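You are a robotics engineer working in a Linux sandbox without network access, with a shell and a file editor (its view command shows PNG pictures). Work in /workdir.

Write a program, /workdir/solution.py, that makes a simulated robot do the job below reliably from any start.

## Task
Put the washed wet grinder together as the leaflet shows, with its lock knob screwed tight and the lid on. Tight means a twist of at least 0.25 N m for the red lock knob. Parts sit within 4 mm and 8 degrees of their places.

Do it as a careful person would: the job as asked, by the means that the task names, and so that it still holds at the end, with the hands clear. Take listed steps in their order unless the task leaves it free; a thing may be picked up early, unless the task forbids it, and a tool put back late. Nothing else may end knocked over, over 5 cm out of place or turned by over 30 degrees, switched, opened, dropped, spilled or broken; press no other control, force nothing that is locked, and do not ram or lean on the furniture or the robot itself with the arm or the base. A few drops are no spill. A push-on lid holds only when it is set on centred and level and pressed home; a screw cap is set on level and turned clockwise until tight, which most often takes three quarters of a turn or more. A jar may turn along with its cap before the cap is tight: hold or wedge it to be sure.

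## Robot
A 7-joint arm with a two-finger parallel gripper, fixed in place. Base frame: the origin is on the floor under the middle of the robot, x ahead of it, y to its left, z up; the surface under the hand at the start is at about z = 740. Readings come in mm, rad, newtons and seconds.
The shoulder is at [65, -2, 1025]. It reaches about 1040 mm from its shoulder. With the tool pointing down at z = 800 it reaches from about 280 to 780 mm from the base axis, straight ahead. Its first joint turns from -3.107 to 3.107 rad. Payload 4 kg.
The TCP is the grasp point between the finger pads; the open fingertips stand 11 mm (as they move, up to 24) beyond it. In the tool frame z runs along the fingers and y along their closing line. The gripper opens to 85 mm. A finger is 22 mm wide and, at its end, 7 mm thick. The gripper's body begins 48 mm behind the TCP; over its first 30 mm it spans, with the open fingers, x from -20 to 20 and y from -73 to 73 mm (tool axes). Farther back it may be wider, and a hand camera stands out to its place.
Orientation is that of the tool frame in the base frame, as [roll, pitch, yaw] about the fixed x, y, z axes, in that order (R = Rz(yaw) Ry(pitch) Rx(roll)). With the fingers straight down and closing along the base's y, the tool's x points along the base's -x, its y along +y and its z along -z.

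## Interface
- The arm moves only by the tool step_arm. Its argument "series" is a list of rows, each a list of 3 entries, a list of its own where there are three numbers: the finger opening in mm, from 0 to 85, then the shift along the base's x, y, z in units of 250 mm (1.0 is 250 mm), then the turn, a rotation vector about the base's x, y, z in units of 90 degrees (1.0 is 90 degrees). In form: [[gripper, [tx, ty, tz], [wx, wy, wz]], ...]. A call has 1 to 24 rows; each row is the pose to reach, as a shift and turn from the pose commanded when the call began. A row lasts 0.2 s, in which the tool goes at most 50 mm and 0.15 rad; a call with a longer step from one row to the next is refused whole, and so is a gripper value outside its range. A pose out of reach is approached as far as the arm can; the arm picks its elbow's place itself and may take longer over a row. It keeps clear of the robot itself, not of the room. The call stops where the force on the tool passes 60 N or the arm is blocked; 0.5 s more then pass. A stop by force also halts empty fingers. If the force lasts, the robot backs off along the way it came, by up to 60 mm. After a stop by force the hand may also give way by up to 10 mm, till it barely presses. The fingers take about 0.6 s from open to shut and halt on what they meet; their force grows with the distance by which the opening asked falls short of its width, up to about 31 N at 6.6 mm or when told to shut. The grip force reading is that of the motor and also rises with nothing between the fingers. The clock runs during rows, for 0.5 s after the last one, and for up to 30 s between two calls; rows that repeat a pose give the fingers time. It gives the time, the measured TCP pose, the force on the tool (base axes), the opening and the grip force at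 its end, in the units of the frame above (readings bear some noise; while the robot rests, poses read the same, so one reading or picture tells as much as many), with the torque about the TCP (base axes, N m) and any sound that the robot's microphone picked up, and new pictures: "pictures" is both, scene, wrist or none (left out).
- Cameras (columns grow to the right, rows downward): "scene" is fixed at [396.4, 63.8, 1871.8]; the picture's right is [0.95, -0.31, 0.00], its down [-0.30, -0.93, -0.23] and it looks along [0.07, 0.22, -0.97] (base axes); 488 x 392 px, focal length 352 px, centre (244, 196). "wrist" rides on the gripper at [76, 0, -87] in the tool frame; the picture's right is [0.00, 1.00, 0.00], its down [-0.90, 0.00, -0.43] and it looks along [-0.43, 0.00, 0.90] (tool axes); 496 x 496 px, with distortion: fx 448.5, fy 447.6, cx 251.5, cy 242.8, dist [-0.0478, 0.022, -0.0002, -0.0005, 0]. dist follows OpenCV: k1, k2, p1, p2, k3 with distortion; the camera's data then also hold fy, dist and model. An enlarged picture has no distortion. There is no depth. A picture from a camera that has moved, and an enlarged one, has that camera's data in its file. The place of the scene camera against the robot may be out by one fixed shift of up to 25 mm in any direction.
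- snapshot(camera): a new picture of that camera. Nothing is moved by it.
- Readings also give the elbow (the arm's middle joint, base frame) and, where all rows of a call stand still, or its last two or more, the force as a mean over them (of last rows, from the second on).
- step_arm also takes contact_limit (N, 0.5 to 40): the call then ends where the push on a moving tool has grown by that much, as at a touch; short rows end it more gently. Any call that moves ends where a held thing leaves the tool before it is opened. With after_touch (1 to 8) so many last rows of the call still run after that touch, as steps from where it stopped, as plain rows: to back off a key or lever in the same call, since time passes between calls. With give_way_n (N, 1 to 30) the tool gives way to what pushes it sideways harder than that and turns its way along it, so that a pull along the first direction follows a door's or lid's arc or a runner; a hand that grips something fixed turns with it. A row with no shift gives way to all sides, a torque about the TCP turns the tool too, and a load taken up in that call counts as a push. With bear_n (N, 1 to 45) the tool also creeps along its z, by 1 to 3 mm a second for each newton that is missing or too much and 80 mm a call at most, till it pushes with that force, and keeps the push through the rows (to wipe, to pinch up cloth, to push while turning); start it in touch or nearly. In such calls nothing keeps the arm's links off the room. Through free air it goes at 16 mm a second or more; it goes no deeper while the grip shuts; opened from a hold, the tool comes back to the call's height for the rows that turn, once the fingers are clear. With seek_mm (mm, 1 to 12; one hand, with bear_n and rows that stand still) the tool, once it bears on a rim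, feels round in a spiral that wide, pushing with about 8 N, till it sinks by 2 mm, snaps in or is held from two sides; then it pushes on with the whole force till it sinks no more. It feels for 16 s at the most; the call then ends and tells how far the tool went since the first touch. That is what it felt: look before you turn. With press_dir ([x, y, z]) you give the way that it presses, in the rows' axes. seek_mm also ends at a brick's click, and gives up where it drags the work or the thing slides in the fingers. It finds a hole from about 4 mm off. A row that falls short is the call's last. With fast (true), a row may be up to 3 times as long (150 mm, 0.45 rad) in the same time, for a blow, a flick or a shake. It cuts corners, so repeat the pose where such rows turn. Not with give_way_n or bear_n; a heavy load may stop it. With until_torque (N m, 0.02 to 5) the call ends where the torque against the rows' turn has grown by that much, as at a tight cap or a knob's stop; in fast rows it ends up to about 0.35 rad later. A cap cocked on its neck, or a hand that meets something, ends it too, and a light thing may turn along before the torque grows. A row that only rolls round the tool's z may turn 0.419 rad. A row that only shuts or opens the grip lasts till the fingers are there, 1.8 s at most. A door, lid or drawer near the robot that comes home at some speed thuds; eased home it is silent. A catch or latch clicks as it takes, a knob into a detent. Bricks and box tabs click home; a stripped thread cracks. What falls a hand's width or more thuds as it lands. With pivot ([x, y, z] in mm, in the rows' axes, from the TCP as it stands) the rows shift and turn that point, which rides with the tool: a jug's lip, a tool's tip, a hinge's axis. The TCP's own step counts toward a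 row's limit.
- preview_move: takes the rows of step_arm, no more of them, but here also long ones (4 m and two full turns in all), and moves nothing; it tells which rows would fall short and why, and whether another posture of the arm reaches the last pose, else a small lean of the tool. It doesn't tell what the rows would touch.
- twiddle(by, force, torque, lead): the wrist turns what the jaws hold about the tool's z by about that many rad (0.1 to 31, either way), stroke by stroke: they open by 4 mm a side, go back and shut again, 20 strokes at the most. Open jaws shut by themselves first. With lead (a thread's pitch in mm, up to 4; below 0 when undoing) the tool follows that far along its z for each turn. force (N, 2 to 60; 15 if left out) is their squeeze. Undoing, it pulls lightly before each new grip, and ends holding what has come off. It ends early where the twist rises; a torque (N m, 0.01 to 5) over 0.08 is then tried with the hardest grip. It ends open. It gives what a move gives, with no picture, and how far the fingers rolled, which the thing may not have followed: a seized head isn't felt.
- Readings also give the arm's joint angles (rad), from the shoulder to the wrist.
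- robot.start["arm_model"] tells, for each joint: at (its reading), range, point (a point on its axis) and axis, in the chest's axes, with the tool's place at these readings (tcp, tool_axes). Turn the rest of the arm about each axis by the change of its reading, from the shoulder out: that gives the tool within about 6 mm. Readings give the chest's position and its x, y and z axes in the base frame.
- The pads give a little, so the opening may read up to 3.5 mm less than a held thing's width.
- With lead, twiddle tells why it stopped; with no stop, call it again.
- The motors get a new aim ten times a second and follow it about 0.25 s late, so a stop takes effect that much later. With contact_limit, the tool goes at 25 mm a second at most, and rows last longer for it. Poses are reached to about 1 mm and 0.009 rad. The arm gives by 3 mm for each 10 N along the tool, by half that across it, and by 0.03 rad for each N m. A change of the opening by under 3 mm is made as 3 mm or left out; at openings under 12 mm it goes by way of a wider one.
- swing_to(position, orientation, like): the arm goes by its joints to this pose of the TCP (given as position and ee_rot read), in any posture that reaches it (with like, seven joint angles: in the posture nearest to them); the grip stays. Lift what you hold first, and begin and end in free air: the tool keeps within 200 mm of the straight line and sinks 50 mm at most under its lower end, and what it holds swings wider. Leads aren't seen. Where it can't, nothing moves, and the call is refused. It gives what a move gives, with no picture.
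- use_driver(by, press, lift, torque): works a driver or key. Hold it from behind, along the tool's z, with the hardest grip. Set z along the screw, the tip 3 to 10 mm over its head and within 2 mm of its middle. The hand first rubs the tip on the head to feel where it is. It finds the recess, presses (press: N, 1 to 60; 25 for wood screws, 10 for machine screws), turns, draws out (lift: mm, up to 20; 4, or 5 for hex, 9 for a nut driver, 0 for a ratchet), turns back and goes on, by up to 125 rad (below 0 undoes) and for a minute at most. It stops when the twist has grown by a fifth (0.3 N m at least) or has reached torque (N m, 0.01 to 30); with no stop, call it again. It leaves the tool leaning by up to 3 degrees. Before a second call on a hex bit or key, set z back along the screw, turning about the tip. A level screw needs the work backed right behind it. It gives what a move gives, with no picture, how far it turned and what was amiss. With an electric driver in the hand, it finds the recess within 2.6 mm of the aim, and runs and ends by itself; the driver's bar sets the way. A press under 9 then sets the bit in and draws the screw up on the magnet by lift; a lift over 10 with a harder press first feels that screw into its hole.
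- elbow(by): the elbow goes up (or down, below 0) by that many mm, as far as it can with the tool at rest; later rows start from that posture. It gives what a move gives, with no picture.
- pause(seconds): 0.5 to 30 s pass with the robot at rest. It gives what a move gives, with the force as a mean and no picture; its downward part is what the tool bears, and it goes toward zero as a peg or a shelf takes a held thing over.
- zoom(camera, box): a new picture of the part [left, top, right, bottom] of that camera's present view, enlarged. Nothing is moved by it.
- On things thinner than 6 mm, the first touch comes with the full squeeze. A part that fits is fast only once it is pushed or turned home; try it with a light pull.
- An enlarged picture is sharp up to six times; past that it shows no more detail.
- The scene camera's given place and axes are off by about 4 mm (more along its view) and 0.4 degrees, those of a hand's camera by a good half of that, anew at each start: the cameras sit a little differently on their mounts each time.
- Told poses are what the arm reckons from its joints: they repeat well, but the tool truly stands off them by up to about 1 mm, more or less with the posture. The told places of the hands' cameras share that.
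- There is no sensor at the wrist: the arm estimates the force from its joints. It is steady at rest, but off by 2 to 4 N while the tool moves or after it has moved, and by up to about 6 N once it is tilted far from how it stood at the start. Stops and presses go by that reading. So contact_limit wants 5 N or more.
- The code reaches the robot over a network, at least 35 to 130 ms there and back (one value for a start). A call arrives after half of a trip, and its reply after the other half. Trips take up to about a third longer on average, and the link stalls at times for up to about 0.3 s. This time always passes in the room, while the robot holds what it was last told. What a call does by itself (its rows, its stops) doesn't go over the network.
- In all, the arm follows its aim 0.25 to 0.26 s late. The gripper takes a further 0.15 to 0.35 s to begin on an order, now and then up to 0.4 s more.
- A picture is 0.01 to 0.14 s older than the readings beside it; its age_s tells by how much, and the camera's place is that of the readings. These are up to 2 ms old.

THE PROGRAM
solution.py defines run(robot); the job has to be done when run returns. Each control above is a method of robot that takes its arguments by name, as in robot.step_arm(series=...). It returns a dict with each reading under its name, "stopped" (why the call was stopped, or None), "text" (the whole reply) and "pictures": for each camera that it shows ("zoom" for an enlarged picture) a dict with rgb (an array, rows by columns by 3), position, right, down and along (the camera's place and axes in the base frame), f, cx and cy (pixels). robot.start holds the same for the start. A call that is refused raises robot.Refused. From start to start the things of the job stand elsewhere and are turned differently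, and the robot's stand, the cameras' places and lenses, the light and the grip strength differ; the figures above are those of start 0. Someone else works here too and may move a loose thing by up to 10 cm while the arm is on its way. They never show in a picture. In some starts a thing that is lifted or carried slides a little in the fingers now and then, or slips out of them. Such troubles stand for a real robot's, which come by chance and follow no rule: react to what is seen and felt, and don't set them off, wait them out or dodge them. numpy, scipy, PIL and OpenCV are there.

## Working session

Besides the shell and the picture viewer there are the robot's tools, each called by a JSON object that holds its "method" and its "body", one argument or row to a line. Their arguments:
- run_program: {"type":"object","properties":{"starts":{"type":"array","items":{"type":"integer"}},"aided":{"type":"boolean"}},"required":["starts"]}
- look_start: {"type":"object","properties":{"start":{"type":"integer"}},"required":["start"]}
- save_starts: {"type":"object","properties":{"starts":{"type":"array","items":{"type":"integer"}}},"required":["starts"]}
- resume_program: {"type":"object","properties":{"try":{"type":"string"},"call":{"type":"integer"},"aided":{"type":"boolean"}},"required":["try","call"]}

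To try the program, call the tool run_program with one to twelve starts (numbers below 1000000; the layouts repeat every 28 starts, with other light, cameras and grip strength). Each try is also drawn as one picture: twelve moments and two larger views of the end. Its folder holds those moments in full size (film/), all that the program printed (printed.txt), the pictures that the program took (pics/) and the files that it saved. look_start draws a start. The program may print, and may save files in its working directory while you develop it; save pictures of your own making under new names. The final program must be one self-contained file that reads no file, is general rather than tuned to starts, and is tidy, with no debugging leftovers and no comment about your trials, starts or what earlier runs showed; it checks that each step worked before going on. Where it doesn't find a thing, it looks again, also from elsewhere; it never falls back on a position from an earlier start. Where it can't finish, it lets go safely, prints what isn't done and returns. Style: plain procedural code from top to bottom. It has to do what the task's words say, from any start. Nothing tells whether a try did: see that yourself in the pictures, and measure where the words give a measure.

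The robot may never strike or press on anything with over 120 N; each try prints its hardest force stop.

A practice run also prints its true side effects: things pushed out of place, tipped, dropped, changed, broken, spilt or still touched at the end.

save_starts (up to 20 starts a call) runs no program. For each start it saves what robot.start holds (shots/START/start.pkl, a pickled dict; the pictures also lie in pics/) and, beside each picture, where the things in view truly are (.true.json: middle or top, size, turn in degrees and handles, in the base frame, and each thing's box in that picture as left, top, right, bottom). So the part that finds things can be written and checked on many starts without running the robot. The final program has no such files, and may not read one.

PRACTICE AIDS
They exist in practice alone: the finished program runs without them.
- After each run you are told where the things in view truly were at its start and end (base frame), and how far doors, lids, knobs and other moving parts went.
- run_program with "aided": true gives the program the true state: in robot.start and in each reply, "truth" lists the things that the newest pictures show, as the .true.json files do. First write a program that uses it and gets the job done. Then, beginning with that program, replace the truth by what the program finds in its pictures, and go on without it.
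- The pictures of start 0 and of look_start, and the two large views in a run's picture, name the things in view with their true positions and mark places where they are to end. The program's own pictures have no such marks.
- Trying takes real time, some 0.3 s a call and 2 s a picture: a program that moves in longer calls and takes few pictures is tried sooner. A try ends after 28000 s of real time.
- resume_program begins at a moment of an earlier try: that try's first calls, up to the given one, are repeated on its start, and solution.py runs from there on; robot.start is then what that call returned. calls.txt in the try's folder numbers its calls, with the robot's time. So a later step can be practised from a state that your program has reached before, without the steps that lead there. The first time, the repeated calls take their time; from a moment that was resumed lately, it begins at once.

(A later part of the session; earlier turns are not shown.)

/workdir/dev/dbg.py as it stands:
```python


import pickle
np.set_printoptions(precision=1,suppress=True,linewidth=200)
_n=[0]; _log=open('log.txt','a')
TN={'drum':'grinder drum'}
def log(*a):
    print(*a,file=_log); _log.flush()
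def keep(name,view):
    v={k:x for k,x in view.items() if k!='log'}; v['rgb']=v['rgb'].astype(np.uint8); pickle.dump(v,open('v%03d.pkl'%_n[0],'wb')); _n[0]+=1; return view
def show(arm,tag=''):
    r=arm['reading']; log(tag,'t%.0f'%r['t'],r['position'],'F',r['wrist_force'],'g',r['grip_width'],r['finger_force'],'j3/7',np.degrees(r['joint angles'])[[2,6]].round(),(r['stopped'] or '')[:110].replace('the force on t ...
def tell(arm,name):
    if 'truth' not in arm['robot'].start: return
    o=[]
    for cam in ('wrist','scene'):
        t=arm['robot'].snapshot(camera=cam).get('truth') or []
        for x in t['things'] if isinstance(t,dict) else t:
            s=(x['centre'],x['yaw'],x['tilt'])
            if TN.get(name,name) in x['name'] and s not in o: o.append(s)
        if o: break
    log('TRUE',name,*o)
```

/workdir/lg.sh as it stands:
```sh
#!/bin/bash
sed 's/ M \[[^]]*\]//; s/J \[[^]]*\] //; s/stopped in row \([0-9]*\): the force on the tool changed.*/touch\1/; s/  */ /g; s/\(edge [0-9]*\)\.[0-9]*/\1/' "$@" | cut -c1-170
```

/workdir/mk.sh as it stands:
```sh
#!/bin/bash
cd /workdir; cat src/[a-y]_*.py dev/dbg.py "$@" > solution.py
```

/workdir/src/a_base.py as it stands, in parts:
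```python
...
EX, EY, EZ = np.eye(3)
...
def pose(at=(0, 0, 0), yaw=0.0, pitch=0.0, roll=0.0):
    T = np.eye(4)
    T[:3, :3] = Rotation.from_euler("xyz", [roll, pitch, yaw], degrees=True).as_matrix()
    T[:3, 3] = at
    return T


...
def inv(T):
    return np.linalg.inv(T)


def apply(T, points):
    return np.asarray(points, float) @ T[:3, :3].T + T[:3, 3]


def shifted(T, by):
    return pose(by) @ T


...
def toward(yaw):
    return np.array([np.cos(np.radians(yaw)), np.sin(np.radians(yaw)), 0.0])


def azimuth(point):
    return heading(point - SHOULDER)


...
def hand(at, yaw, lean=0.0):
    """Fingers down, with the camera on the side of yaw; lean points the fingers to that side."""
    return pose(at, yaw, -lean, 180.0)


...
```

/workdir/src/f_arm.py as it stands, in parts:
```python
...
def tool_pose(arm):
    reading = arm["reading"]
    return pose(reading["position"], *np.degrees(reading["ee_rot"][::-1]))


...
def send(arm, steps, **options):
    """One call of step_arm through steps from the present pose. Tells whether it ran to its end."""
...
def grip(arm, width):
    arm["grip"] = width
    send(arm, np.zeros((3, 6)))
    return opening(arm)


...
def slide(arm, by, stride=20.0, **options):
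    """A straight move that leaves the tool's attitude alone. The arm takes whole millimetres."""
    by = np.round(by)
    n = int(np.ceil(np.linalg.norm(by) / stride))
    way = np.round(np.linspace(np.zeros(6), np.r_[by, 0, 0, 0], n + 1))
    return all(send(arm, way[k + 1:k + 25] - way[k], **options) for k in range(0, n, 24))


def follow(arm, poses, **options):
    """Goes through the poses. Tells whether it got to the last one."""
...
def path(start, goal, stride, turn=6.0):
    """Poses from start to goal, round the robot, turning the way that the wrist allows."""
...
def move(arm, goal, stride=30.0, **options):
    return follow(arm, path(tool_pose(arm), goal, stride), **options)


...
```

{"method": "run_program", "body": {
  "starts": [9,105,109,111,112,113,114,115],
  "aided": true
}}

```text
start 9: the program ran to its end; ended at 516 s after 373 calls; force stops 0; side effects: none; picture: runs/026_start9/film.png
truly, at the start (base frame, mm): grinder base middle [360.0, 417.0, 859.0], turned -62.0 degrees; black drive coupling middle [495.0, 120.0, 751.0], turned -45.0 degrees; grinder drum middle [52.0, 641.0, 806.0], turned -45.0 degrees; green washer middle [544.0, 71.0, 749.0], turned -45.0 degrees; roller cradle middle [760.0, 286.0, 761.0], turned -45.0 degrees; black sleeve middle [552.0, 184.0, 754.0], turned -45.0 degrees; coil spring middle [598.0, 138.0, 755.0], turned -45.0 degrees; brass collar middle [725.0, 53.0, 748.0], turned -45.0 degrees; clear drum lid middle [223.0, 814.0, 783.0], turned -45.0 degrees; roller stone middle [637.0, 241.0, 784.0], turned -45.0 degrees; orange wiper middle [605.0, 40.0, 777.0], turned -45.0 degrees; roller stone middle [722.0, 156.0, 784.0], turned -45.0 degrees; orange wiper middle [655.0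, -10.0, 777.0], turned -45.0 degrees; red lock knob middle [801.0, 132.0, 756.0], turned -45.0 degrees
truly, at the end (base frame, mm): grinder base middle [360.0, 417.0, 859.0], turned -62.0 degrees; grinder drum middle [338.0, 460.0, 889.0], turned -126.0 degrees; green washer middle [544.0, 76.0, 761.0], turned -80.0 degrees; roller cradle middle [760.0, 286.0, 761.0], turned -45.0 degrees; black sleeve middle [552.0, 184.0, 754.0], turned -45.0 degrees; coil spring middle [598.0, 138.0, 755.0], turned -45.0 degrees; brass collar middle [725.0, 53.0, 748.0], turned -45.0 degrees; clear drum lid middle [223.0, 814.0, 783.0], turned -45.0 degrees; roller stone middle [637.0, 241.0, 784.0], turned -45.0 degrees; orange wiper middle [605.0, 40.0, 777.0], turned -45.0 degrees; roller stone middle [722.0, 156.0, 784.0], turned -45.0 degrees; orange wiper middle [655.0, -10.0, 777.0], turned -45.0 degrees; red lock knob middle [801.0, 132.0, 756.0], turned -45.0 degrees
The washer, attempt 1: it would not go in.
The washer, attempt 2: it would not go in.
The washer, attempt 3: the arm was held up on its way.
The washer, attempt 4: the arm was held up on its way.
The washer, attempt 5: the arm was held up on its way.
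The washer, attempt 6: the arm was held up on its way.
Stopped: the washer could not be put in. Not done: washer, cradle, stone, stone, wiper, wiper, sleeve, spring, collar, knob, lid.

start 105: the program ran to its end; ended at 171 s after 91 calls; force stops 0; side effects: none; picture: runs/026_start105/film.png
truly, at the start (base frame, mm): grinder base middle [449.0, -271.0, 859.0], turned -126.0 degrees; black drive coupling middle [170.0, -402.0, 751.0], turned -135.0 degrees; grinder drum middle [695.0, 34.0, 806.0], turned -136.0 degrees; green washer middle [121.0, -451.0, 749.0], turned -135.0 degrees; roller cradle middle [337.0, -666.0, 761.0], turned -135.0 degrees; black sleeve middle [234.0, -458.0, 754.0], turned -135.0 degrees; coil spring middle [188.0, -504.0, 755.0], turned -135.0 degrees; brass collar middle [104.0, -632.0, 748.0], turned -135.0 degrees; clear drum lid middle [864.0, -142.0, 783.0], turned -136.0 degrees; roller stone middle [291.0, -543.0, 784.0], turned -135.0 degrees; orange wiper middle [90.0, -512.0, 777.0], turned -135.0 degrees; roller stone middle [207.0, -628.0, 784.0], turned -135.0 degrees; orange wiper middle [41.0, -562.0, 777.0], turned -135.0 degrees; red lock knob middle [183.0, -708.0, 756.0], turned -135.0 degrees
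truly, at the end (base frame, mm): grinder base middle [449.0, -271.0, 859.0], turned -125.0 degrees; black drive coupling middle [477.0, -232.0, 833.0], turned -66.0 degrees; grinder drum middle [677.0, -218.0, 856.0], turned -160.0 degrees; green washer middle [121.0, -451.0, 749.0], turned -135.0 degrees; roller cradle middle [337.0, -666.0, 761.0], turned -135.0 degrees; black sleeve middle [234.0, -458.0, 754.0], turned -135.0 degrees; coil spring middle [188.0, -504.0, 755.0], turned -135.0 degrees; brass collar middle [104.0, -632.0, 748.0], turned -135.0 degrees; clear drum lid middle [864.0, -142.0, 783.0], turned -136.0 degrees; roller stone middle [291.0, -543.0, 784.0], turned -135.0 degrees; orange wiper middle [90.0, -512.0, 777.0], turned -135.0 degrees; roller stone middle [207.0, -628.0, 784.0], turned -135.0 degrees; orange wiper middle [41.0, -562.0, 777.0], turned -135.0 degrees; red lock knob middle [183.0, -708.0, 756.0], turned -135.0 degrees
The drum, attempt 1: it slipped out of the fingers.
Stopped: the drum was not found. Not done: drum, washer, cradle, stone, stone, wiper, wiper, sleeve, spring, collar, knob, lid.

start 109: the program ran to its end; ended at 175 s after 97 calls; force stops 0; side effects: none; picture: runs/026_start109/film.png
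truly, at the start (base frame, mm): grinder base middle [535.0, 44.0, 859.0], turned -81.0 degrees; black drive coupling middle [382.0, -264.0, 751.0], turned -91.0 degrees; grinder drum middle [444.0, 390.0, 806.0], turned -88.0 degrees; green washer middle [381.0, -334.0, 749.0], turned -91.0 degrees; roller cradle middle [686.0, -338.0, 761.0], turned -91.0 degrees; black sleeve middle [467.0, -260.0, 754.0], turned -91.0 degrees; coil spring middle [466.0, -325.0, 755.0], turned -91.0 degrees; brass collar middle [494.0, -475.0, 748.0], turned -91.0 degrees; clear drum lid middle [688.0, 397.0, 783.0], turned -88.0 degrees; roller stone middle [567.0, -281.0, 784.0], turned -91.0 degrees; orange wiper middle [401.0, -399.0, 777.0], turned -91.0 degrees; roller stone middle [566.0, -401.0, 784.0], turned -91.0 degrees; orange wiper middle [400.0, -469.0, 777.0], turned -91.0 degrees; red lock knob middle [604.0, -475.0, 756.0], turned -91.0 degrees
truly, at the end (base frame, mm): grinder base middle [535.0, 44.0, 859.0], turned -81.0 degrees; black drive coupling middle [528.0, 91.0, 833.0], turned -21.0 degrees; grinder drum middle [489.0, 350.0, 812.0], turned -93.0 degrees; green washer middle [381.0, -334.0, 749.0], turned -91.0 degrees; roller cradle middle [686.0, -338.0, 761.0], turned -91.0 degrees; black sleeve middle [467.0, -260.0, 754.0], turned -91.0 degrees; coil spring middle [466.0, -325.0, 755.0], turned -91.0 degrees; brass collar middle [494.0, -475.0, 748.0], turned -91.0 degrees; clear drum lid middle [694.0, 417.0, 783.0], turned -89.0 degrees; roller stone middle [567.0, -281.0, 784.0], turned -91.0 degrees; orange wiper middle [401.0, -399.0, 777.0], turned -91.0 degrees; roller stone middle [566.0, -401.0, 784.0], turned -91.0 degrees; orange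 wiper middle [400.0, -469.0, 777.0], turned -91.0 degrees; red lock knob middle [604.0, -475.0, 756.0], turned -91.0 degrees
The drum, attempt 1: it slipped out of the fingers.
Stopped: the drum was not found. Not done: drum, washer, cradle, stone, stone, wiper, wiper, sleeve, spring, collar, knob, lid.

start 111: the program ran to its end; ended at 174 s after 92 calls; force stops 0; side effects: none; picture: runs/026_start111/film.png
truly, at the start (base frame, mm): grinder base middle [429.0, 314.0, 859.0], turned -35.0 degrees; black drive coupling middle [530.0, 14.0, 751.0], turned -45.0 degrees; grinder drum middle [84.0, 526.0, 806.0], turned -46.0 degrees; green washer middle [580.0, -35.0, 749.0], turned -45.0 degrees; roller cradle middle [795.0, 180.0, 761.0], turned -45.0 degrees; black sleeve middle [587.0, 78.0, 754.0], turned -45.0 degrees; coil spring middle [633.0, 32.0, 755.0], turned -45.0 degrees; brass collar middle [760.0, -53.0, 748.0], turned -45.0 degrees; clear drum lid middle [261.0, 694.0, 783.0], turned -46.0 degrees; roller stone middle [672.0, 135.0, 784.0], turned -45.0 degrees; orange wiper middle [641.0, -66.0, 777.0], turned -45.0 degrees; roller stone middle [757.0, 50.0, 784.0], turned -45.0 degrees; orange wiper middle [690.0, -116.0, 777.0], turned -45.0 degrees; red lock knob middle [837.0, 26.0, 756.0], turned -45.0 degrees
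truly, at the end (base frame, mm): grinder base middle [429.0, 314.0, 859.0], turned -34.0 degrees; black drive coupling middle [390.0, 341.0, 833.0], turned 25.0 degrees; grinder drum middle [206.0, 441.0, 846.0], turned -105.0 degrees; green washer middle [580.0, -35.0, 749.0], turned -45.0 degrees; roller cradle middle [795.0, 180.0, 761.0], turned -45.0 degrees; black sleeve middle [587.0, 78.0, 754.0], turned -45.0 degrees; coil spring middle [633.0, 32.0, 755.0], turned -45.0 degrees; brass collar middle [760.0, -53.0, 748.0], turned -45.0 degrees; clear drum lid middle [249.0, 711.0, 783.0], turned -53.0 degrees; roller stone middle [672.0, 135.0, 784.0], turned -45.0 degrees; orange wiper middle [641.0, -66.0, 777.0], turned -45.0 degrees; roller stone middle [757.0, 50.0, 784.0], turned -45.0 degrees; orange wiper middle [690.0, -116.0, 777.0], turned -45.0 degrees; red lock knob middle [837.0, 26.0, 756.0], turned -45.0 degrees
The drum, attempt 1: it slipped out of the fingers.
Stopped: the drum was not found. Not done: drum, washer, cradle, stone, stone, wiper, wiper, sleeve, spring, collar, knob, lid.

start 112: the program ran to its end; ended at 675 s after 421 calls; force stops 0; side effects: none; picture: runs/026_start112/film.png
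truly, at the start (base frame, mm): grinder base middle [424.0, 435.0, 859.0], turned -57.0 degrees; black drive coupling middle [495.0, 120.0, 751.0], turned -45.0 degrees; grinder drum middle [98.0, 655.0, 806.0], turned -45.0 degrees; green washer middle [544.0, 71.0, 749.0], turned -45.0 degrees; roller cradle middle [760.0, 286.0, 761.0], turned -45.0 degrees; black sleeve middle [552.0, 184.0, 754.0], turned -45.0 degrees; coil spring middle [598.0, 138.0, 755.0], turned -45.0 degrees; brass collar middle [725.0, 53.0, 748.0], turned -45.0 degrees; clear drum lid middle [270.0, 828.0, 783.0], turned -45.0 degrees; roller stone middle [637.0, 241.0, 784.0], turned -45.0 degrees; orange wiper middle [605.0, 40.0, 777.0], turned -45.0 degrees; roller stone middle [722.0, 156.0, 784.0], turned -45.0 degrees; orange wiper middle [655.0, -10.0, 777.0], turned -45.0 degrees; red lock knob middle [801.0, 132.0, 756.0], turned -45.0 degrees
truly, at the end (base frame, mm): grinder base middle [424.0, 435.0, 859.0], turned -57.0 degrees; grinder drum middle [398.0, 475.0, 889.0], turned -119.0 degrees; roller cradle middle [398.0, 475.0, 900.0], turned -55.0 degrees; black sleeve middle [398.0, 476.0, 927.0], turned -123.0 degrees; clear drum lid middle [270.0, 828.0, 783.0], turned -45.0 degrees; roller stone middle [367.0, 520.0, 894.0], turned 124.0 degrees; orange wiper middle [337.0, 433.0, 892.0], turned 125.0 degrees; roller stone middle [430.0, 430.0, 894.0], turned -57.0 degrees; orange wiper middle [460.0, 518.0, 892.0], turned -55.0 degrees; red lock knob middle [398.0, 475.0, 987.0], turned -27.0 degrees
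The knob, attempt 1: it is not seen in its place.
Stopped: the knob was not found. Not done: knob, lid.

start 113: the program ran to its end; ended at 723 s after 434 calls; force stops 0; side effects: none; picture: runs/026_start113/film.png
truly, at the start (base frame, mm): grinder base middle [376.0, 354.0, 859.0], turned -55.0 degrees; black drive coupling middle [495.0, 49.0, 751.0], turned -45.0 degrees; grinder drum middle [71.0, 585.0, 806.0], turned -43.0 degrees; green washer middle [544.0, 0.0, 749.0], turned -45.0 degrees; roller cradle middle [760.0, 216.0, 761.0], turned -45.0 degrees; black sleeve middle [552.0, 113.0, 754.0], turned -45.0 degrees; coil spring middle [598.0, 67.0, 755.0], turned -45.0 degrees; brass collar middle [725.0, -18.0, 748.0], turned -45.0 degrees; clear drum lid middle [236.0, 765.0, 783.0], turned -43.0 degrees; roller stone middle [637.0, 170.0, 784.0], turned -45.0 degrees; orange wiper middle [605.0, -31.0, 777.0], turned -45.0 degrees; roller stone middle [722.0, 85.0, 784.0], turned -45.0 degrees; orange wiper middle [655.0, -81.0, 777.0], turned -45.0 degrees; red lock knob middle [801.0, 62.0, 756.0], turned -45.0 degrees
truly, at the end (base frame, mm): grinder base middle [376.0, 354.0, 859.0], turned -55.0 degrees; grinder drum middle [349.0, 394.0, 889.0], turned -117.0 degrees; roller cradle middle [349.0, 394.0, 900.0], turned -53.0 degrees; black sleeve middle [349.0, 394.0, 927.0], turned -115.0 degrees; brass collar middle [349.0, 394.0, 963.0], turned -9.0 degrees; clear drum lid middle [236.0, 765.0, 783.0], turned -43.0 degrees; roller stone middle [316.0, 437.0, 894.0], turned 127.0 degrees; orange wiper middle [289.0, 349.0, 891.0], turned 127.0 degrees; roller stone middle [382.0, 350.0, 894.0],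 turned -55.0 degrees; orange wiper middle [409.0, 438.0, 892.0], turned -53.0 degrees; red lock knob middle [618.0, 214.0, 762.0], turned -30.0 degrees
The washer, attempt 1: the fingers met something.
The knob, attempt 1: it slipped out of the fingers.
The knob, attempt 2: the arm was held up on its way.
The knob, attempt 3: the arm was held up on its way.
The knob, attempt 4: the arm was held up on its way.
The knob, attempt 5: the arm was held up on its way.
The knob, attempt 6: the arm was held up on its way.
Stopped: the knob could not be put in. Not done: knob, lid.

start 114: the program ran to its end; ended at 936 s after 475 calls; force stops 0; side effects: none; picture: runs/026_start114/film.png
truly, at the start (base frame, mm): grinder base middle [272.0, 486.0, 859.0], turned -50.0 degrees; black drive coupling middle [387.0, 159.0, 751.0], turned -44.0 degrees; grinder drum middle [-9.0, 691.0, 806.0], turned -47.0 degrees; green washer middle [437.0, 111.0, 749.0], turned -44.0 degrees; roller cradle middle [648.0, 331.0, 761.0], turned -44.0 degrees; black sleeve middle [442.0, 224.0, 754.0], turned -44.0 degrees; coil spring middle [489.0, 179.0, 755.0], turned -44.0 degrees; brass collar middle [618.0, 97.0, 748.0], turned -44.0 degrees; clear drum lid middle [169.0, 858.0, 783.0], turned -47.0 degrees; roller stone middle [526.0, 283.0, 784.0], turned -44.0 degrees; orange wiper middle [499.0, 81.0, 777.0], turned -44.0 degrees; roller stone middle [612.0, 200.0, 784.0], turned -44.0 degrees; orange wiper middle [549.0, 33.0, 777.0], turned -44.0 degrees; red lock knob middle [692.0, 178.0, 756.0], turned -44.0 degrees
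truly, at the end (base frame, mm): grinder base middle [272.0, 486.0, 859.0], turned -50.0 degrees; grinder drum middle [242.0, 523.0, 889.0], turned -111.0 degrees; roller cradle middle [241.0, 523.0, 900.0], turned -47.0 degrees; black sleeve middle [242.0, 522.0, 927.0], turned -123.0 degrees; clear drum lid middle [241.0, 523.0, 985.0], turned -54.0 degrees; roller stone middle [278.0, 483.0, 894.0], turned -48.0 degrees; orange wiper middle [186.0, 472.0, 891.0], turned 133.0 degrees; roller stone middle [205.0, 561.0, 894.0], turned 132.0 degrees; orange wiper middle [296.0, 574.0, 891.0], turned -47.0 degrees; red lock knob middle [241.0, 523.0, 980.0], turned 20.0 degrees; grinder leaflet middle [552.0, 723.0, 873.0], turned -48.0 degrees
The knob, attempt 1: it is not seen in its place.
The knob, attempt 2: the arm was held up on its way.
The knob, attempt 3: the arm was held up on its way.
The grinder is put together, with its knob tight and its lid on.

start 115: the program ran to its end; ended at 720 s after 452 calls; force stops 0; side effects: none; picture: runs/026_start115/film.png
truly, at the start (base frame, mm): grinder base middle [648.0, 27.0, 859.0], turned -86.0 degrees; black drive coupling middle [485.0, -265.0, 751.0], turned -90.0 degrees; grinder drum middle [548.0, 413.0, 806.0], turned -92.0 degrees; green washer middle [485.0, -335.0, 749.0], turned -90.0 degrees; roller cradle middle [790.0, -335.0, 761.0], turned -90.0 degrees; black sleeve middle [570.0, -260.0, 754.0], turned -90.0 degrees; coil spring middle [570.0, -325.0, 755.0], turned -90.0 degrees; brass collar middle [600.0, -475.0, 748.0], turned -90.0 degrees; clear drum lid middle [792.0, 404.0, 783.0], turned -92.0 degrees; roller stone middle [671.0, -280.0, 784.0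], turned -90.0 degrees; orange wiper middle [506.0, -400.0, 777.0], turned -90.0 degrees; roller stone middle [671.0, -400.0, 784.0], turned -90.0 degrees; orange wiper middle [506.0, -470.0, 777.0], turned -90.0 degrees; red lock knob middle [710.0, -473.0, 756.0], turned -90.0 degrees
truly, at the end (base frame, mm): grinder base middle [648.0, 27.0, 859.0], turned -86.0 degrees; grinder drum middle [644.0, 76.0, 889.0], turned -149.0 degrees; roller cradle middle [644.0, 75.0, 900.0], turned -85.0 degrees; black sleeve middle [644.0, 75.0, 927.0], turned -149.0 degrees; clear drum lid middle [792.0, 404.0, 783.0], turned -92.0 degrees; roller stone middle [639.0, 129.0, 894.0], turned 94.0 degrees; orange wiper middle [719.0, 81.0, 892.0], turned -85.0 degrees; roller stone middle [648.0, 20.0, 894.0], turned -86.0 degrees; orange wiper middle [569.0, 69.0, 892.0], turned 95.0 degrees; red lock knob middle [644.0, 75.0, 987.0], turned -55.0 degrees
The knob, attempt 1: it is not seen in its place.
Stopped: the knob was not found. Not done: knob, lid.
```

```bash
cd /workdir && for s in 105 109 111; do echo "-- $s"; ./lg.sh runs/026_start$s/log.txt | sed -n '/== drum/,$p' | grep -v "cand\|fit" | head -8; done; for s in 9 112 113 114 115; do echo "-- $s"; ./lg.sh runs/026_start$s/log.txt | sed -n '/== drum/,/== washer/p' | grep "shut\|SLID\| over\|KEY\|CAUGHT\|TRUE" | head -4 | cut -c1-130; done
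```

```text
-- 105
== drum 96.4
 shut t117 [600.1, 81.7, 823.3] F [-2.7, 0.4, 0.5] g 10.9 21.7 j3/7 [-9. 40.] 
STOP t124 [461.5, -228.6, 1091.0] F [-1.5, 1.3, -0.8] g 0.0 19.9 j3/7 [ 3. 47.] stopped in row 24: the held thing left the tool; the commanded pose is now the measured on
MISHAP it slipped out of the fingers t124 [461.5, -228.6, 1091.0] F [-1.5, 1.3, -0.8] g 0.0 19.9 j3/7 [ 3. 47.] stopped in row 24: the held thing left the tool; the comma
TRUE drum ([676.0, -219.0, 857.0], -160.0, 39)
SEARCH drum [ 503.1 -330.3 1016.5]
UNFINISHED the drum was not found
-- 109
== drum 103.7
 shut t122 [343.1, 360.5, 823.7] F [-1.6, 0.6, 2.0] g 12.3 20.7 j3/7 [-26. 21.] 
STOP t129 [490.9, 117.4, 1089.2] F [-1.5, 1.3, -0.4] g 0.0 19.9 j3/7 [-19. 41.] stopped in row 22: the held thing left the tool; the commanded pose is now the measured on
MISHAP it slipped out of the fingers t129 [490.9, 117.4, 1089.2] F [-1.5, 1.3, -0.4] g 0.0 19.9 j3/7 [-19. 41.] stopped in row 22: the held thing left the tool; the comma
TRUE drum ([492.0, 343.0, 819.0], -95.0, 4)
SEARCH drum [ 591. 73.7 1014.4]
UNFINISHED the drum was not found
-- 111
== drum 100.7
 shut t120 [28.0, 435.7, 825.3] F [-2.0, -1.8, 0.3] g 12.0 21.0 j3/7 [-51. 1.] 
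STOP t127 [343.0, 347.1, 1088.1] F [-1.1, -0.5, -1.4] g 0.0 19.6 j3/7 [-64. 35.] stopped in row 23: the held thing left the tool; the commanded pose is now the measured o
MISHAP it slipped out of the fingers t127 [343.0, 347.1, 1088.1] F [-1.1, -0.5, -1.4] g 0.0 19.6 j3/7 [-64. 35.] stopped in row 23: the held thing left the tool; the comm
TRUE drum ([227.0, 431.0, 865.0], -101.0, 59)
SEARCH drum [ 446.3 386.1 1013.7]
UNFINISHED the drum was not found
-- 9
 shut t114 [-1.9, 543.9, 822.6] F [-0.1, -5.4, 1.5] g 4.5 36.1 j3/7 [-63. 9.] 
TRUE drum ([475.0, 407.0, 1060.0], -124.0, 3)
 over [340.3 463. 987.3] 0.3 t127 [234.9, 499.3, 1066.0] F [-1.5, -1.3, -18.0] g 4.5 36.1 j3/7 [-62. -24.] 
TRUE drum ([336.0, 465.0, 1056.0], -124.0, 3)
-- 112
 shut t114 [40.9, 566.1, 822.7] F [0.9, -0.7, 1.2] g 11.9 28.0 j3/7 [-43. 20.] 
SLID [ 0.3 5.4 1.2 0.6 -1.5 -0. ]
TRUE drum ([540.0, 427.0, 1061.0], -117.0, 3)
 over [401.7 477. 987.5] 0.3 t131 [293.3, 505.4, 1064.9] F [1.0, 1.8, -17.7] g 6.7 30.1 j3/7 [-40. -8.] 
-- 113
 shut t120 [17.3, 491.4, 824.1] F [0.1, 0.9, 3.0] g 9.2 30.9 j3/7 [-54. 7.] 
TRUE drum ([490.0, 349.0, 1063.0], -116.0, 3)
 over [349.5 393.1 987.4] 0.5 t136 [241.8, 421.2, 1067.9] F [-0.4, 1.0, -16.0] g 6.8 32.3 j3/7 [-56. -15.] 
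TRUE drum ([346.0, 396.0, 1055.0], -116.0, 3)
-- 114
 shut t115 [-51.9, 593.1, 823.5] F [-1.2, 2.3, 2.5] g 11.2 27.4 j3/7 [-47. 22.] 
SLID [ 0.1 5.6 -0.9 1.3 -0.9 -0. ]
TRUE drum ([392.0, 523.0, 1061.0], -110.0, 3)
 over [241.3 523.1 986.6] 0.2 t131 [130.7, 516.6, 1068.3] F [-2.3, -0.2, -16.7] g 6.3 29.2 j3/7 [-47. -10.] 
-- 115
 shut t117 [438.4, 392.6, 822.8] F [-3.7, 0.9, 3.8] g 5.2 42.3 j3/7 [-38. 22.] 
TRUE drum ([742.0, -33.0, 1062.0], -147.0, 3)
 over [644.4 74.8 991.6] 0.3 t132 [565.4, 155.0, 1069.9] F [0.0, 1.0, -16.9] g 5.2 41.7 j3/7 [-37. 13.] 
TRUE drum ([642.0, 80.0, 1061.0], -147.0, 4)
```

```bash
cd /workdir && cat dev/r7.py; grep -n "" runs/026_start109/calls.txt | sed -n '52,66p' | cut -c1-150; ./lg.sh runs/026_start109/log.txt | grep "== drum"
```

```text
def run(robot):
    arm=dict(robot=robot,reading=robot.start,grip=30,load=None)
    def truth():
        t=robot.snapshot(camera='scene')['truth']; t=t['things'] if isinstance(t,dict) else t
        return ([x for x in t if 'grinder drum' in x['name']] or [dict(centre=[0,0,0],tilt=-1)])[0]
    arm['grip']=50; slide(arm,130*EZ)
    for phi,depth in ((10,46),(18,47),(28,48)):
        arm['grip']=60
        d=truth(); c=np.r_[d['centre'][:2],869]; a=azimuth(c)-60
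        g=pose(c-105*toward(a)-depth*EZ,a,-phi)@hand((0,0,0),90)
        move(arm,shifted(g,(depth+50)*EZ),20); ok=slide(arm,g[:3,3]-tool_pose(arm)[:3,3],3,contact_limit=8)
        grip(arm,0); r=arm['reading']; z0=r['position'][2]
        log('phi',phi,'depth',depth,ok,'z %.1f w %.1f ff %.1f'%(z0,r['grip_width'],r['finger_force']),r['wrist_force'],r['moment'],d['centre'],tool_pose(arm)[:3,2]@toward(a))
        for k in range(6):
            slide(arm,8*EZ,2); r=arm['reading']; d=truth()
            log('  %.1f w %.1f ff %.1f'%(r['position'][2]-z0,r['grip_width'],r['finger_force']),r['wrist_force'],r['moment'],'tilt %.1f'%tilt_of(tool_pose(arm)@pose(roll=180)),d['centre'],d['tilt'],(r['stopped'] or '')[:50])
            if r['stopped']: break
        robot.snapshot(camera='wrist')
        slide(arm,(z0-tool_pose(arm)[2,3])*EZ,3,contact_limit=25)
        grip(arm,60); slide(arm,90*EZ,10)
52:52 103.7 s step_arm
53:53 103.8 s zoom
54:54 104.1 s snapshot
55:55 109.0 s step_arm
56:56 109.1 s snapshot
57:57 114.7 s step_arm
58:58 114.7 s zoom
59:59 115.5 s step_arm
60:60 119.3 s step_arm
61:61 120.5 s step_arm
62:62 122.5 s step_arm
63:63 124.2 s step_arm
64:64 129.0 s step_arm
65:65 129.1 s snapshot
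66:66 130.6 s step_arm
== drum 103.7
```

```bash
cd /workdir && cat > dev/r8.py <<'E'
def run(robot):
    arm=dict(robot=robot,reading=robot.start,grip=56,load=None)
    def truth():
        for cam in ('wrist','scene'):
            t=robot.snapshot(camera=cam)['truth']; t=t['things'] if isinstance(t,dict) else t
            o=[x for x in t if 'grinder drum' in x['name']]
            if o: return o[0]
        return dict(centre=[0,0,0],tilt=-1)
    def say(tag,tr=True):
        r=arm['reading']; T=tool_pose(arm); d=truth() if tr else dict(centre=[0,0,0],tilt=0)
        log(' ',tag,'z %.1f w %.1f ff %.1f Fz %.1f M %.2f roll %.1f'%(r['position'][2]-z0,r['grip_width'],r['finger_force'],r['wrist_force'][2],np.array(r['moment'])@toward(a+90),np.degrees(np.arcsin(T[:3,2]@toward(a)))),'drum %.0f %s'%(d['centre'][2]-806,d['tilt']) if tr else '',(r['stopped'] or '')[:50])
    for phi,depth,lean in VARS:
        arm['grip']=60
        d=truth(); c=np.r_[d['centre'][:2],869]; a=azimuth(c)-30
        g=pose(c-105*toward(a)-depth*EZ,a,-phi)@hand((0,0,0),90,lean)
        move(arm,shifted(g,(depth+50)*EZ),20); ok=slide(arm,g[:3,3]-tool_pose(arm)[:3,3],4,contact_limit=8)
        grip(arm,0); z0=arm['reading']['position'][2]
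        log('phi',phi,'depth',depth,'lean',lean,ok,'reached %.1f'%(869-z0),d['centre'],d['tilt']); say('shut',False)
        slide(arm,24*EZ,3); say('up')
        arm['reading']=robot.pause(seconds=8); say('wait')
        for amp in (10,20,35):
            if arm['reading']['wrist_force'][2]>-12: break
            send(arm,[np.r_[0,0,amp*(k%4<2),0,0,0] for k in range(12)]); say('shake%d'%amp,amp==35)
        slide(arm,(z0-tool_pose(arm)[2,3])*EZ,3,contact_limit=25)
        grip(arm,60); slide(arm,90*EZ,10)
E
echo "VARS=[(10,46.5,0),(5,46.5,0),(8,56,0),(8,38,0),(3,30,0)]" > dev/v.py; ./mk.sh dev/v.py dev/r8.py
```

```text
(no output)
```

{"method": "resume_program", "body": {
  "try": "026_start109",
  "call": 59,
  "aided": true
}}

```text
start 109: the program ran to its end; ended at 282 s after 70 calls; force stops 0; side effects: none; picture: runs/027_start109/film.png
truly, at the start (base frame, mm): grinder base middle [535.0, 44.0, 859.0], turned -81.0 degrees; black drive coupling middle [382.0, -264.0, 751.0], turned -91.0 degrees; grinder drum middle [444.0, 390.0, 806.0], turned -88.0 degrees; green washer middle [381.0, -334.0, 749.0], turned -91.0 degrees; roller cradle middle [686.0, -338.0, 761.0], turned -91.0 degrees; black sleeve middle [467.0, -260.0, 754.0], turned -91.0 degrees; coil spring middle [466.0, -325.0, 755.0], turned -91.0 degrees; brass collar middle [494.0, -475.0, 748.0], turned -91.0 degrees; clear drum lid middle [688.0, 397.0, 783.0], turned -88.0 degrees; roller stone middle [567.0, -281.0, 784.0], turned -91.0 degrees; orange wiper middle [401.0, -399.0, 777.0], turned -91.0 degrees; roller stone middle [566.0, -401.0, 784.0], turned -91.0 degrees; orange wiper middle [400.0, -469.0, 777.0], turned -91.0 degrees; red lock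 knob middle [604.0, -475.0, 756.0], turned -91.0 degrees
truly, at the end (base frame, mm): grinder base middle [535.0, 44.0, 859.0], turned -81.0 degrees; grinder drum middle [443.0, 385.0, 806.0], turned -93.0 degrees; green washer middle [381.0, -334.0, 749.0], turned -91.0 degrees; roller cradle middle [686.0, -338.0, 761.0], turned -91.0 degrees; black sleeve middle [467.0, -260.0, 754.0], turned -91.0 degrees; coil spring middle [466.0, -325.0, 755.0], turned -91.0 degrees; brass collar middle [494.0, -475.0, 748.0], turned -91.0 degrees; clear drum lid middle [691.0, 397.0, 783.0], turned -88.0 degrees; roller stone middle [567.0, -281.0, 784.0], turned -91.0 degrees; orange wiper middle [401.0, -399.0, 777.0], turned -91.0 degrees; roller stone middle [566.0, -401.0, 784.0], turned -91.0 degrees; orange wiper middle [400.0, -469.0, 777.0], turned -91.0 degrees; red lock knob middle [604.0, -475.0, 756.0], turned -91.0 degrees; blue tray middle [566.0, 392.0, 746.0], turned -88.0 degrees
```

```bash
cd /workdir && d=$(ls -d runs/* | tail -1); echo $d; grep -v STOP $d/log.txt | cut -c1-120
```

```text
runs/027_start109
phi 10 depth 46.5 lean 0 True reached 46.6 [444.0, 390.0, 806.0] 0
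  shut z 0.0 w 13.3 ff 20.5 Fz 2.5 M 1.36 roll 7.5  
  up z 22.9 w 16.8 ff 18.5 Fz -16.2 M 0.77 roll 9.2 drum 7 4 
  wait z 22.8 w 16.8 ff 18.7 Fz -15.8 M 0.84 roll 9.4 drum 7 4 
  shake10 z 23.4 w 10.4 ff 20.9 Fz -12.8 M 0.68 roll 10.2  
  shake20 z 23.9 w 10.0 ff 21.3 Fz -9.8 M 0.77 roll 10.2  
phi 5 depth 46.5 lean 0 True reached 46.2 [445.0, 386.0, 806.0] 0
  shut z 0.0 w 5.2 ff 21.4 Fz 0.5 M 0.53 roll 4.1  
  up z 21.5 w 14.0 ff 20.5 Fz -18.4 M 1.62 roll 3.9 drum 11 6 
  wait z 22.7 w 16.0 ff 18.9 Fz -17.0 M 1.45 roll 5.0 drum 11 6 
  shake10 z 23.6 w 9.6 ff 21.0 Fz -13.6 M 0.90 roll 4.9  
  shake20 z 24.1 w 7.5 ff 21.8 Fz -12.7 M 0.43 roll 5.7  
  shake35 z 25.4 w 6.0 ff 22.6 Fz -9.6 M 0.57 roll 5.4 drum 0 0 
phi 8 depth 56 lean 0 False reached 47.5 [444.0, 386.0, 806.0] 0
  shut z 0.0 w 7.2 ff 21.8 Fz 2.0 M 1.20 roll 5.6  
  up z 21.6 w 17.9 ff 19.0 Fz -10.7 M 1.07 roll 7.5 drum 9 5 
  wait z 23.2 w 10.8 ff 20.9 Fz -14.5 M 1.17 roll 5.7 drum 7 4 
  shake10 z 23.5 w 9.2 ff 21.5 Fz -14.0 M 1.11 roll 6.0  
  shake20 z 24.2 w 8.1 ff 21.5 Fz -11.7 M 0.79 roll 7.1  
phi 8 depth 38 lean 0 True reached 38.2 [443.0, 385.0, 806.0] 0
  shut z 0.0 w 6.4 ff 22.0 Fz 1.3 M 1.12 roll 5.6  
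  up z 24.4 w 16.4 ff 19.5 Fz -14.3 M 1.10 roll 7.7 drum 12 6 
  wait z 24.4 w 16.8 ff 19.1 Fz -14.0 M 1.07 roll 7.7 drum 12 6 
  shake10 z 25.6 w 11.6 ff 20.8 Fz -13.2 M 0.79 roll 8.5  
  shake20 z 24.5 w 10.0 ff 21.0 Fz -14.0 M 0.51 roll 8.3  
  shake35 z 24.4 w 8.5 ff 22.6 Fz -13.2 M 0.74 roll 8.0 drum 1 0 
phi 3 depth 30 lean 0 True reached 30.3 [444.0, 384.0, 806.0] 0
  shut z 0.0 w 3.6 ff 20.1 Fz 0.4 M 0.67 roll 2.0  
  up z 22.3 w 8.1 ff 22.2 Fz -15.2 M 0.79 roll 1.9 drum 12 6 
  wait z 23.0 w 9.2 ff 21.5 Fz -13.8 M 0.84 roll 2.7 drum 12 6 
  shake10 z 24.3 w 8.8 ff 21.1 Fz -10.4 M 0.65 roll 3.1  
```

```bash
cd /workdir && cat > dev/r8.py <<'E'
def run(robot):
    arm=dict(robot=robot,reading=robot.start,grip=56,load=None)
    def truth():
        for cam in ('wrist','scene'):
            t=robot.snapshot(camera=cam)['truth']; t=t['things'] if isinstance(t,dict) else t
            o=[x for x in t if 'grinder drum' in x['name']]
            if o: return o[0]
        return dict(centre=[0,0,0],tilt=-1)
    def say(tag,tr=True):
        r=arm['reading']; T=tool_pose(arm); d=truth() if tr else None
        s=''
        if d:
            c=apply(inv(T),d['centre']); th=np.radians(d['tilt'])
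            s='tilt %s low %.0f in-tool %s'%(d['tilt'],d['centre'][2]-62.5*np.cos(th)-107*np.sin(th)-744,c.round())
        log(' ',tag,'w %.1f ff %.1f Fz %.1f M %.2f roll %.1f'%(r['grip_width'],r['finger_force'],r['wrist_force'][2],np.array(r['moment'])@toward(a+90),np.degrees(np.arcsin(T[:3,2]@toward(a)))),s,(r['stopped'] or '')[:50])
    for phi,depth,theta in VARS:
        arm['grip']=60
        d=truth(); c=np.r_[d['centre'][:2],744]; a=azimuth(c)-30
        D=pose(c,a); G=pose((-105,0,125-depth),0,-phi)@hand((0,0,0),90); g=D@G
        move(arm,shifted(g,(depth+50)*EZ),20); ok=slide(arm,g[:3,3]-tool_pose(arm)[:3,3],4,contact_limit=8)
        grip(arm,0)
        log('phi',phi,'depth',depth,'theta',theta,ok,d['centre'],d['tilt']); say('shut',False)
        tip=lambda t:D@pose((107-0.8*t,0,0),0,t)@pose((-107,0,0))@G
        way=[tip(t) for t in np.arange(0,theta+.1,1.25)]
        follow(arm,way); say('tipped')
        slide(arm,36*EZ,3); say('up')
        arm['reading']=robot.pause(seconds=10); say('wait')
        for amp in (10,20,35):
            if arm['reading']['wrist_force'][2]>-12: break
            send(arm,[np.r_[0,0,amp*(k%4<2),0,0,0] for k in range(12)]); say('shake%d'%amp,amp!=20)
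        move(arm,way[-1],3); follow(arm,way[::-1])
        grip(arm,60); slide(arm,90*EZ,10)
E
echo "VARS=[(5,46,30),(5,46,20),(5,46,12.5)]" > dev/v.py; ./mk.sh dev/v.py dev/r8.py
```

```text
(no output)
```

{"method": "resume_program", "body": {
  "try": "026_start109",
  "call": 59,
  "aided": true
}}

```text
start 109: the program ran to its end; ended at 269 s after 60 calls; force stops 0; side effects: none; picture: runs/028_start109/film.png
truly, at the start (base frame, mm): grinder base middle [535.0, 44.0, 859.0], turned -81.0 degrees; black drive coupling middle [382.0, -264.0, 751.0], turned -91.0 degrees; grinder drum middle [444.0, 390.0, 806.0], turned -88.0 degrees; green washer middle [381.0, -334.0, 749.0], turned -91.0 degrees; roller cradle middle [686.0, -338.0, 761.0], turned -91.0 degrees; black sleeve middle [467.0, -260.0, 754.0], turned -91.0 degrees; coil spring middle [466.0, -325.0, 755.0], turned -91.0 degrees; brass collar middle [494.0, -475.0, 748.0], turned -91.0 degrees; clear drum lid middle [688.0, 397.0, 783.0], turned -88.0 degrees; roller stone middle [567.0, -281.0, 784.0], turned -91.0 degrees; orange wiper middle [401.0, -399.0, 777.0], turned -91.0 degrees; roller stone middle [566.0, -401.0, 784.0], turned -91.0 degrees; orange wiper middle [400.0, -469.0, 777.0], turned -91.0 degrees; red lock knob middle [604.0, -475.0, 756.0], turned -91.0 degrees
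truly, at the end (base frame, mm): grinder base middle [535.0, 44.0, 859.0], turned -81.0 degrees; black drive coupling middle [527.0, 92.0, 833.0], turned -21.0 degrees; grinder drum middle [451.0, 392.0, 806.0], turned -93.0 degrees; green washer middle [381.0, -334.0, 749.0], turned -91.0 degrees; roller cradle middle [686.0, -338.0, 761.0], turned -91.0 degrees; black sleeve middle [467.0, -260.0, 754.0], turned -91.0 degrees; coil spring middle [466.0, -325.0, 755.0], turned -91.0 degrees; brass collar middle [494.0, -475.0, 748.0], turned -91.0 degrees; clear drum lid middle [687.0, 396.0, 783.0], turned -88.0 degrees; roller stone middle [567.0, -281.0, 784.0], turned -91.0 degrees; orange wiper middle [401.0, -399.0, 777.0], turned -91.0 degrees; roller stone middle [566.0, -401.0, 784.0], turned -91.0 degrees; orange wiper middle [400.0, -469.0, 777.0], turned -91.0 degrees; red lock knob middle [604.0, -475.0, 756.0], turned -91.0 degrees; blue tray middle [565.0, 392.0, 746.0], turned -88.0 degrees
```

```bash
cd /workdir && d=$(ls -d runs/* | tail -1); echo $d; grep -v STOP $d/log.txt | cut -c1-120
```

```text
runs/028_start109
phi 5 depth 46 theta 30 True [444.0, 390.0, 806.0] 0
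  shut w 6.0 ff 22.8 Fz 2.1 M 1.04 roll 3.3  
  tipped w 4.8 ff 22.1 Fz -17.1 M 1.48 roll -25.4 tilt 28 low 5 in-tool [ -2. 106.  22.] 
  up w 4.8 ff 21.2 Fz -16.4 M 1.56 roll -25.4 tilt 28 low 43 in-tool [ -2. 105.  22.] 
  wait w 4.8 ff 21.5 Fz -16.2 M 1.51 roll -25.4 tilt 28 low 43 in-tool [ -2. 105.  22.] 
  shake10 w 4.4 ff 21.9 Fz -16.3 M 1.24 roll -25.4 tilt 27 low 45 in-tool [ -3. 106.  20.] 
  shake20 w 4.8 ff 21.5 Fz -16.1 M 1.35 roll -25.4  
  shake35 w 4.8 ff 21.8 Fz -15.9 M 1.39 roll -25.4 tilt 28 low 42 in-tool [ -2. 106.  23.] 
phi 5 depth 46 theta 20 True [442.0, 393.0, 806.0] 0
  shut w 6.0 ff 23.2 Fz 0.9 M 1.06 roll 3.2  
  tipped w 4.8 ff 21.9 Fz -6.0 M -0.71 roll -11.9 tilt 9 low 1 in-tool [ -2. 107.  47.] 
  up w 6.0 ff 24.3 Fz -15.5 M 0.64 roll -14.2 tilt 20 low 1 in-tool [ -4. 100.  63.] 
  wait w 6.4 ff 23.8 Fz -14.1 M 0.57 roll -13.4 tilt 20 low 1 in-tool [-5. 99. 65.] 
  shake10 w 6.0 ff 23.6 Fz -14.4 M 0.88 roll -13.4 tilt 20 low -0 in-tool [ -4. 100.  67.] 
  shake20 w 4.8 ff 22.6 Fz -13.5 M 0.74 roll -13.2  
  shake35 w 3.6 ff 20.6 Fz -12.5 M 0.46 roll -12.7 tilt 17 low -0 in-tool [  0. 102.  73.] 
MISS [ -1.8 -10.2  12.5  -1.8  -1.1  -0.2] 0
phi 5 depth 46 theta 12.5 True [450.0, 392.0, 806.0] 0
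  shut w 5.2 ff 21.8 Fz 0.9 M 0.76 roll 3.6  
  tipped w 6.0 ff 22.8 Fz -17.3 M 1.51 roll -7.1 tilt 11 low 1 in-tool [  1. 104.  25.] 
  up w 6.0 ff 23.3 Fz -17.7 M 1.65 roll -6.5 tilt 11 low 41 in-tool [  1. 105.  24.] 
  wait w 6.0 ff 22.5 Fz -17.5 M 1.63 roll -6.5 tilt 11 low 40 in-tool [  1. 105.  25.] 
  shake10 w 6.4 ff 22.8 Fz -16.9 M 1.78 roll -6.7 tilt 11 low 39 in-tool [  1. 105.  25.] 
  shake20 w 6.4 ff 22.5 Fz -17.5 M 1.66 roll -6.7  
  shake35 w 11.6 ff 20.1 Fz -17.5 M 1.53 roll -6.6 tilt 15 low 26 in-tool [  1. 102.  33.] 
```

```bash
cd /workdir && cat > dev/r8.py <<'E'
def run(robot):
    arm=dict(robot=robot,reading=robot.start,grip=56,load=None)
    def truth():
        for cam in ('wrist','scene'):
            t=robot.snapshot(camera=cam)['truth']; t=t['things'] if isinstance(t,dict) else t
            o=[x for x in t if 'grinder drum' in x['name']]
            if o: return o[0]
    def say(tag,tr=True):
        r=arm['reading']; T=tool_pose(arm); d=truth() if tr else None
        s=''
        if d:
            c=apply(inv(T),d['centre']); th=np.radians(d['tilt'])
            s=' tilt %s low %.0f z %.0f'%(d['tilt'],d['centre'][2]-62.5*np.cos(th)-107*np.sin(th)-744,c[2])
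        return '| %s w %.1f Fz %.0f M %.1f r %.0f'%(tag,r['grip_width'],r['wrist_force'][2],np.array(r['moment'])@toward(a+90),np.degrees(np.arcsin(T[:3,2]@toward(a))))+s+(r['stopped'] or '')[:20]
    home=np.r_[truth()['centre'][:2],744]
    for phi,sink,step,theta,back in VARS:
        arm['grip']=60
        d=truth(); c=np.r_[d['centre'][:2],744]; a=azimuth(c)-30
        D=pose(c,a); G=pose((-105,0,79),0,-phi)@hand((0,0,0),90); g=D@G
        move(arm,shifted(g,96*EZ),20); ok=slide(arm,g[:3,3]-tool_pose(arm)[:3,3],5,contact_limit=8)
        grip(arm,0); o=[say('shut',False)]
        tip=lambda t,s=0:D@pose((107,0,-s),0,t)@pose((-107,0,0))@G
        way=[tip(t,min(t,sink)) for t in np.arange(step,theta+.1,step)]
        follow(arm,way); o.append(say('tip'))
        up=shifted(way[-1]@pose(),0*EZ); up=pose(up[:3,3]+40*EZ,a,-back)@pose(yaw=-a)@pose(-up[:3,3])@up
        follow(arm,path(tool_pose(arm),up,12)); o.append(say('up'))
        log((phi,sink,step,theta,back),*o)
        w=[shifted(tip(t,3),home-c) for t in np.arange(theta,-.1,-2.5)]
        move(arm,shifted(w[0],25*EZ),8); move(arm,w[0],4); follow(arm,w)
        grip(arm,60); slide(arm,90*EZ,10)
E
echo "VARS=[(5,0,2.5,25,0),(1,4,2.5,35,7),(6,0,4,28,0),(1,4,2.5,30,4),(5,0,2.5,25,0),(1,4,2.5,35,7),(6,0,4,28,0),(1,4,2.5,30,4)]" > dev/v.py; ./mk.sh dev/v.py dev/r8.py
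```

```text
(no output)
```

{"method": "resume_program", "body": {
  "try": "026_start109",
  "call": 59,
  "aided": true
}}

```text
start 109: the program ran to its end; ended at 313 s after 105 calls; force stops 0; side effects: none; picture: runs/029_start109/film.png
truly, at the start (base frame, mm): grinder base middle [535.0, 44.0, 859.0], turned -81.0 degrees; black drive coupling middle [382.0, -264.0, 751.0], turned -91.0 degrees; grinder drum middle [444.0, 390.0, 806.0], turned -88.0 degrees; green washer middle [381.0, -334.0, 749.0], turned -91.0 degrees; roller cradle middle [686.0, -338.0, 761.0], turned -91.0 degrees; black sleeve middle [467.0, -260.0, 754.0], turned -91.0 degrees; coil spring middle [466.0, -325.0, 755.0], turned -91.0 degrees; brass collar middle [494.0, -475.0, 748.0], turned -91.0 degrees; clear drum lid middle [688.0, 397.0, 783.0], turned -88.0 degrees; roller stone middle [567.0, -281.0, 784.0], turned -91.0 degrees; orange wiper middle [401.0, -399.0, 777.0], turned -91.0 degrees; roller stone middle [566.0, -401.0, 784.0], turned -91.0 degrees; orange wiper middle [400.0, -469.0, 777.0], turned -91.0 degrees; red lock knob middle [604.0, -475.0, 756.0], turned -91.0 degrees
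truly, at the end (base frame, mm): grinder base middle [535.0, 44.0, 859.0], turned -81.0 degrees; black drive coupling middle [527.0, 92.0, 833.0], turned -21.0 degrees; grinder drum middle [445.0, 391.0, 806.0], turned -92.0 degrees; green washer middle [381.0, -334.0, 749.0], turned -91.0 degrees; roller cradle middle [686.0, -338.0, 761.0], turned -91.0 degrees; black sleeve middle [467.0, -260.0, 754.0], turned -91.0 degrees; coil spring middle [466.0, -325.0, 755.0], turned -91.0 degrees; brass collar middle [494.0, -475.0, 748.0], turned -91.0 degrees; clear drum lid middle [689.0, 397.0, 783.0], turned -88.0 degrees; roller stone middle [567.0, -281.0, 784.0], turned -91.0 degrees; orange wiper middle [401.0, -399.0, 777.0], turned -91.0 degrees; roller stone middle [566.0, -401.0, 784.0], turned -91.0 degrees; orange wiper middle [400.0, -469.0, 777.0], turned -91.0 degrees; red lock knob middle [604.0, -475.0, 756.0], turned -91.0 degrees; blue tray middle [567.0, 393.0, 746.0], turned -88.0 degrees
```

```bash
cd /workdir && d=$(ls -d runs/* | tail -1); echo $d; grep -v STOP $d/log.txt | cut -c1-170
```

```text
runs/029_start109
(5, 0, 2.5, 25, 0) | shut w 6.0 Fz -1 M 0.9 r 3 | tip w 6.0 Fz -18 M 1.4 r -19 tilt 22 low 7 z 23 | up w 6.0 Fz -17 M 1.6 r -19 tilt 23 low 46 z 23
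(1, 4, 2.5, 35, 7) | shut w 3.6 Fz 1 M 0.1 r 1 | tip w 3.2 Fz -5 M -0.3 r -33 tilt 33 low -1 z 16 | up w 4.0 Fz -18 M 1.5 r -28 tilt 31 low 42 z 21
(6, 0, 4, 28, 0) | shut w 5.6 Fz 3 M 1.5 r 4 | tip w 4.8 Fz -17 M 1.5 r -22 tilt 26 low 3 z 24 | up w 4.8 Fz -18 M 1.5 r -22 tilt 25 low 45 z 24
(1, 4, 2.5, 30, 4) | shut w 2.9 Fz 0 M 0.3 r 1 | tip w 2.9 Fz -1 M -0.3 r -29 tilt 28 low -0 z 15 | up w 5.2 Fz -18 M 1.7 r -26 tilt 30 low 35 z 22
(5, 0, 2.5, 25, 0) | shut w 4.8 Fz -0 M 0.5 r 4 | tip w 5.2 Fz -17 M 1.5 r -20 tilt 24 low 0 z 23 | up w 5.2 Fz -17 M 1.4 r -19 tilt 23 low 49 z 23
(1, 4, 2.5, 35, 7) | shut w 2.9 Fz 0 M 0.3 r 1 | tip w 2.9 Fz -1 M 0.2 r -34 tilt 33 low 0 z 15 | up w 5.6 Fz -16 M 1.4 r -28 tilt 32 low 39 z 24
(6, 0, 4, 28, 0) | shut w 5.2 Fz 2 M 1.0 r 4 | tip w 5.2 Fz -16 M 1.3 r -23 tilt 27 low 1 z 24 | up w 5.2 Fz -17 M 1.3 r -21 tilt 25 low 48 z 24
(1, 4, 2.5, 30, 4) | shut w 2.9 Fz -1 M 0.1 r 1 | tip w 2.9 Fz -2 M 0.1 r -29 tilt 28 low -0 z 15 | up w 5.6 Fz -18 M 1.5 r -26 tilt 30 low 32 z 25
```

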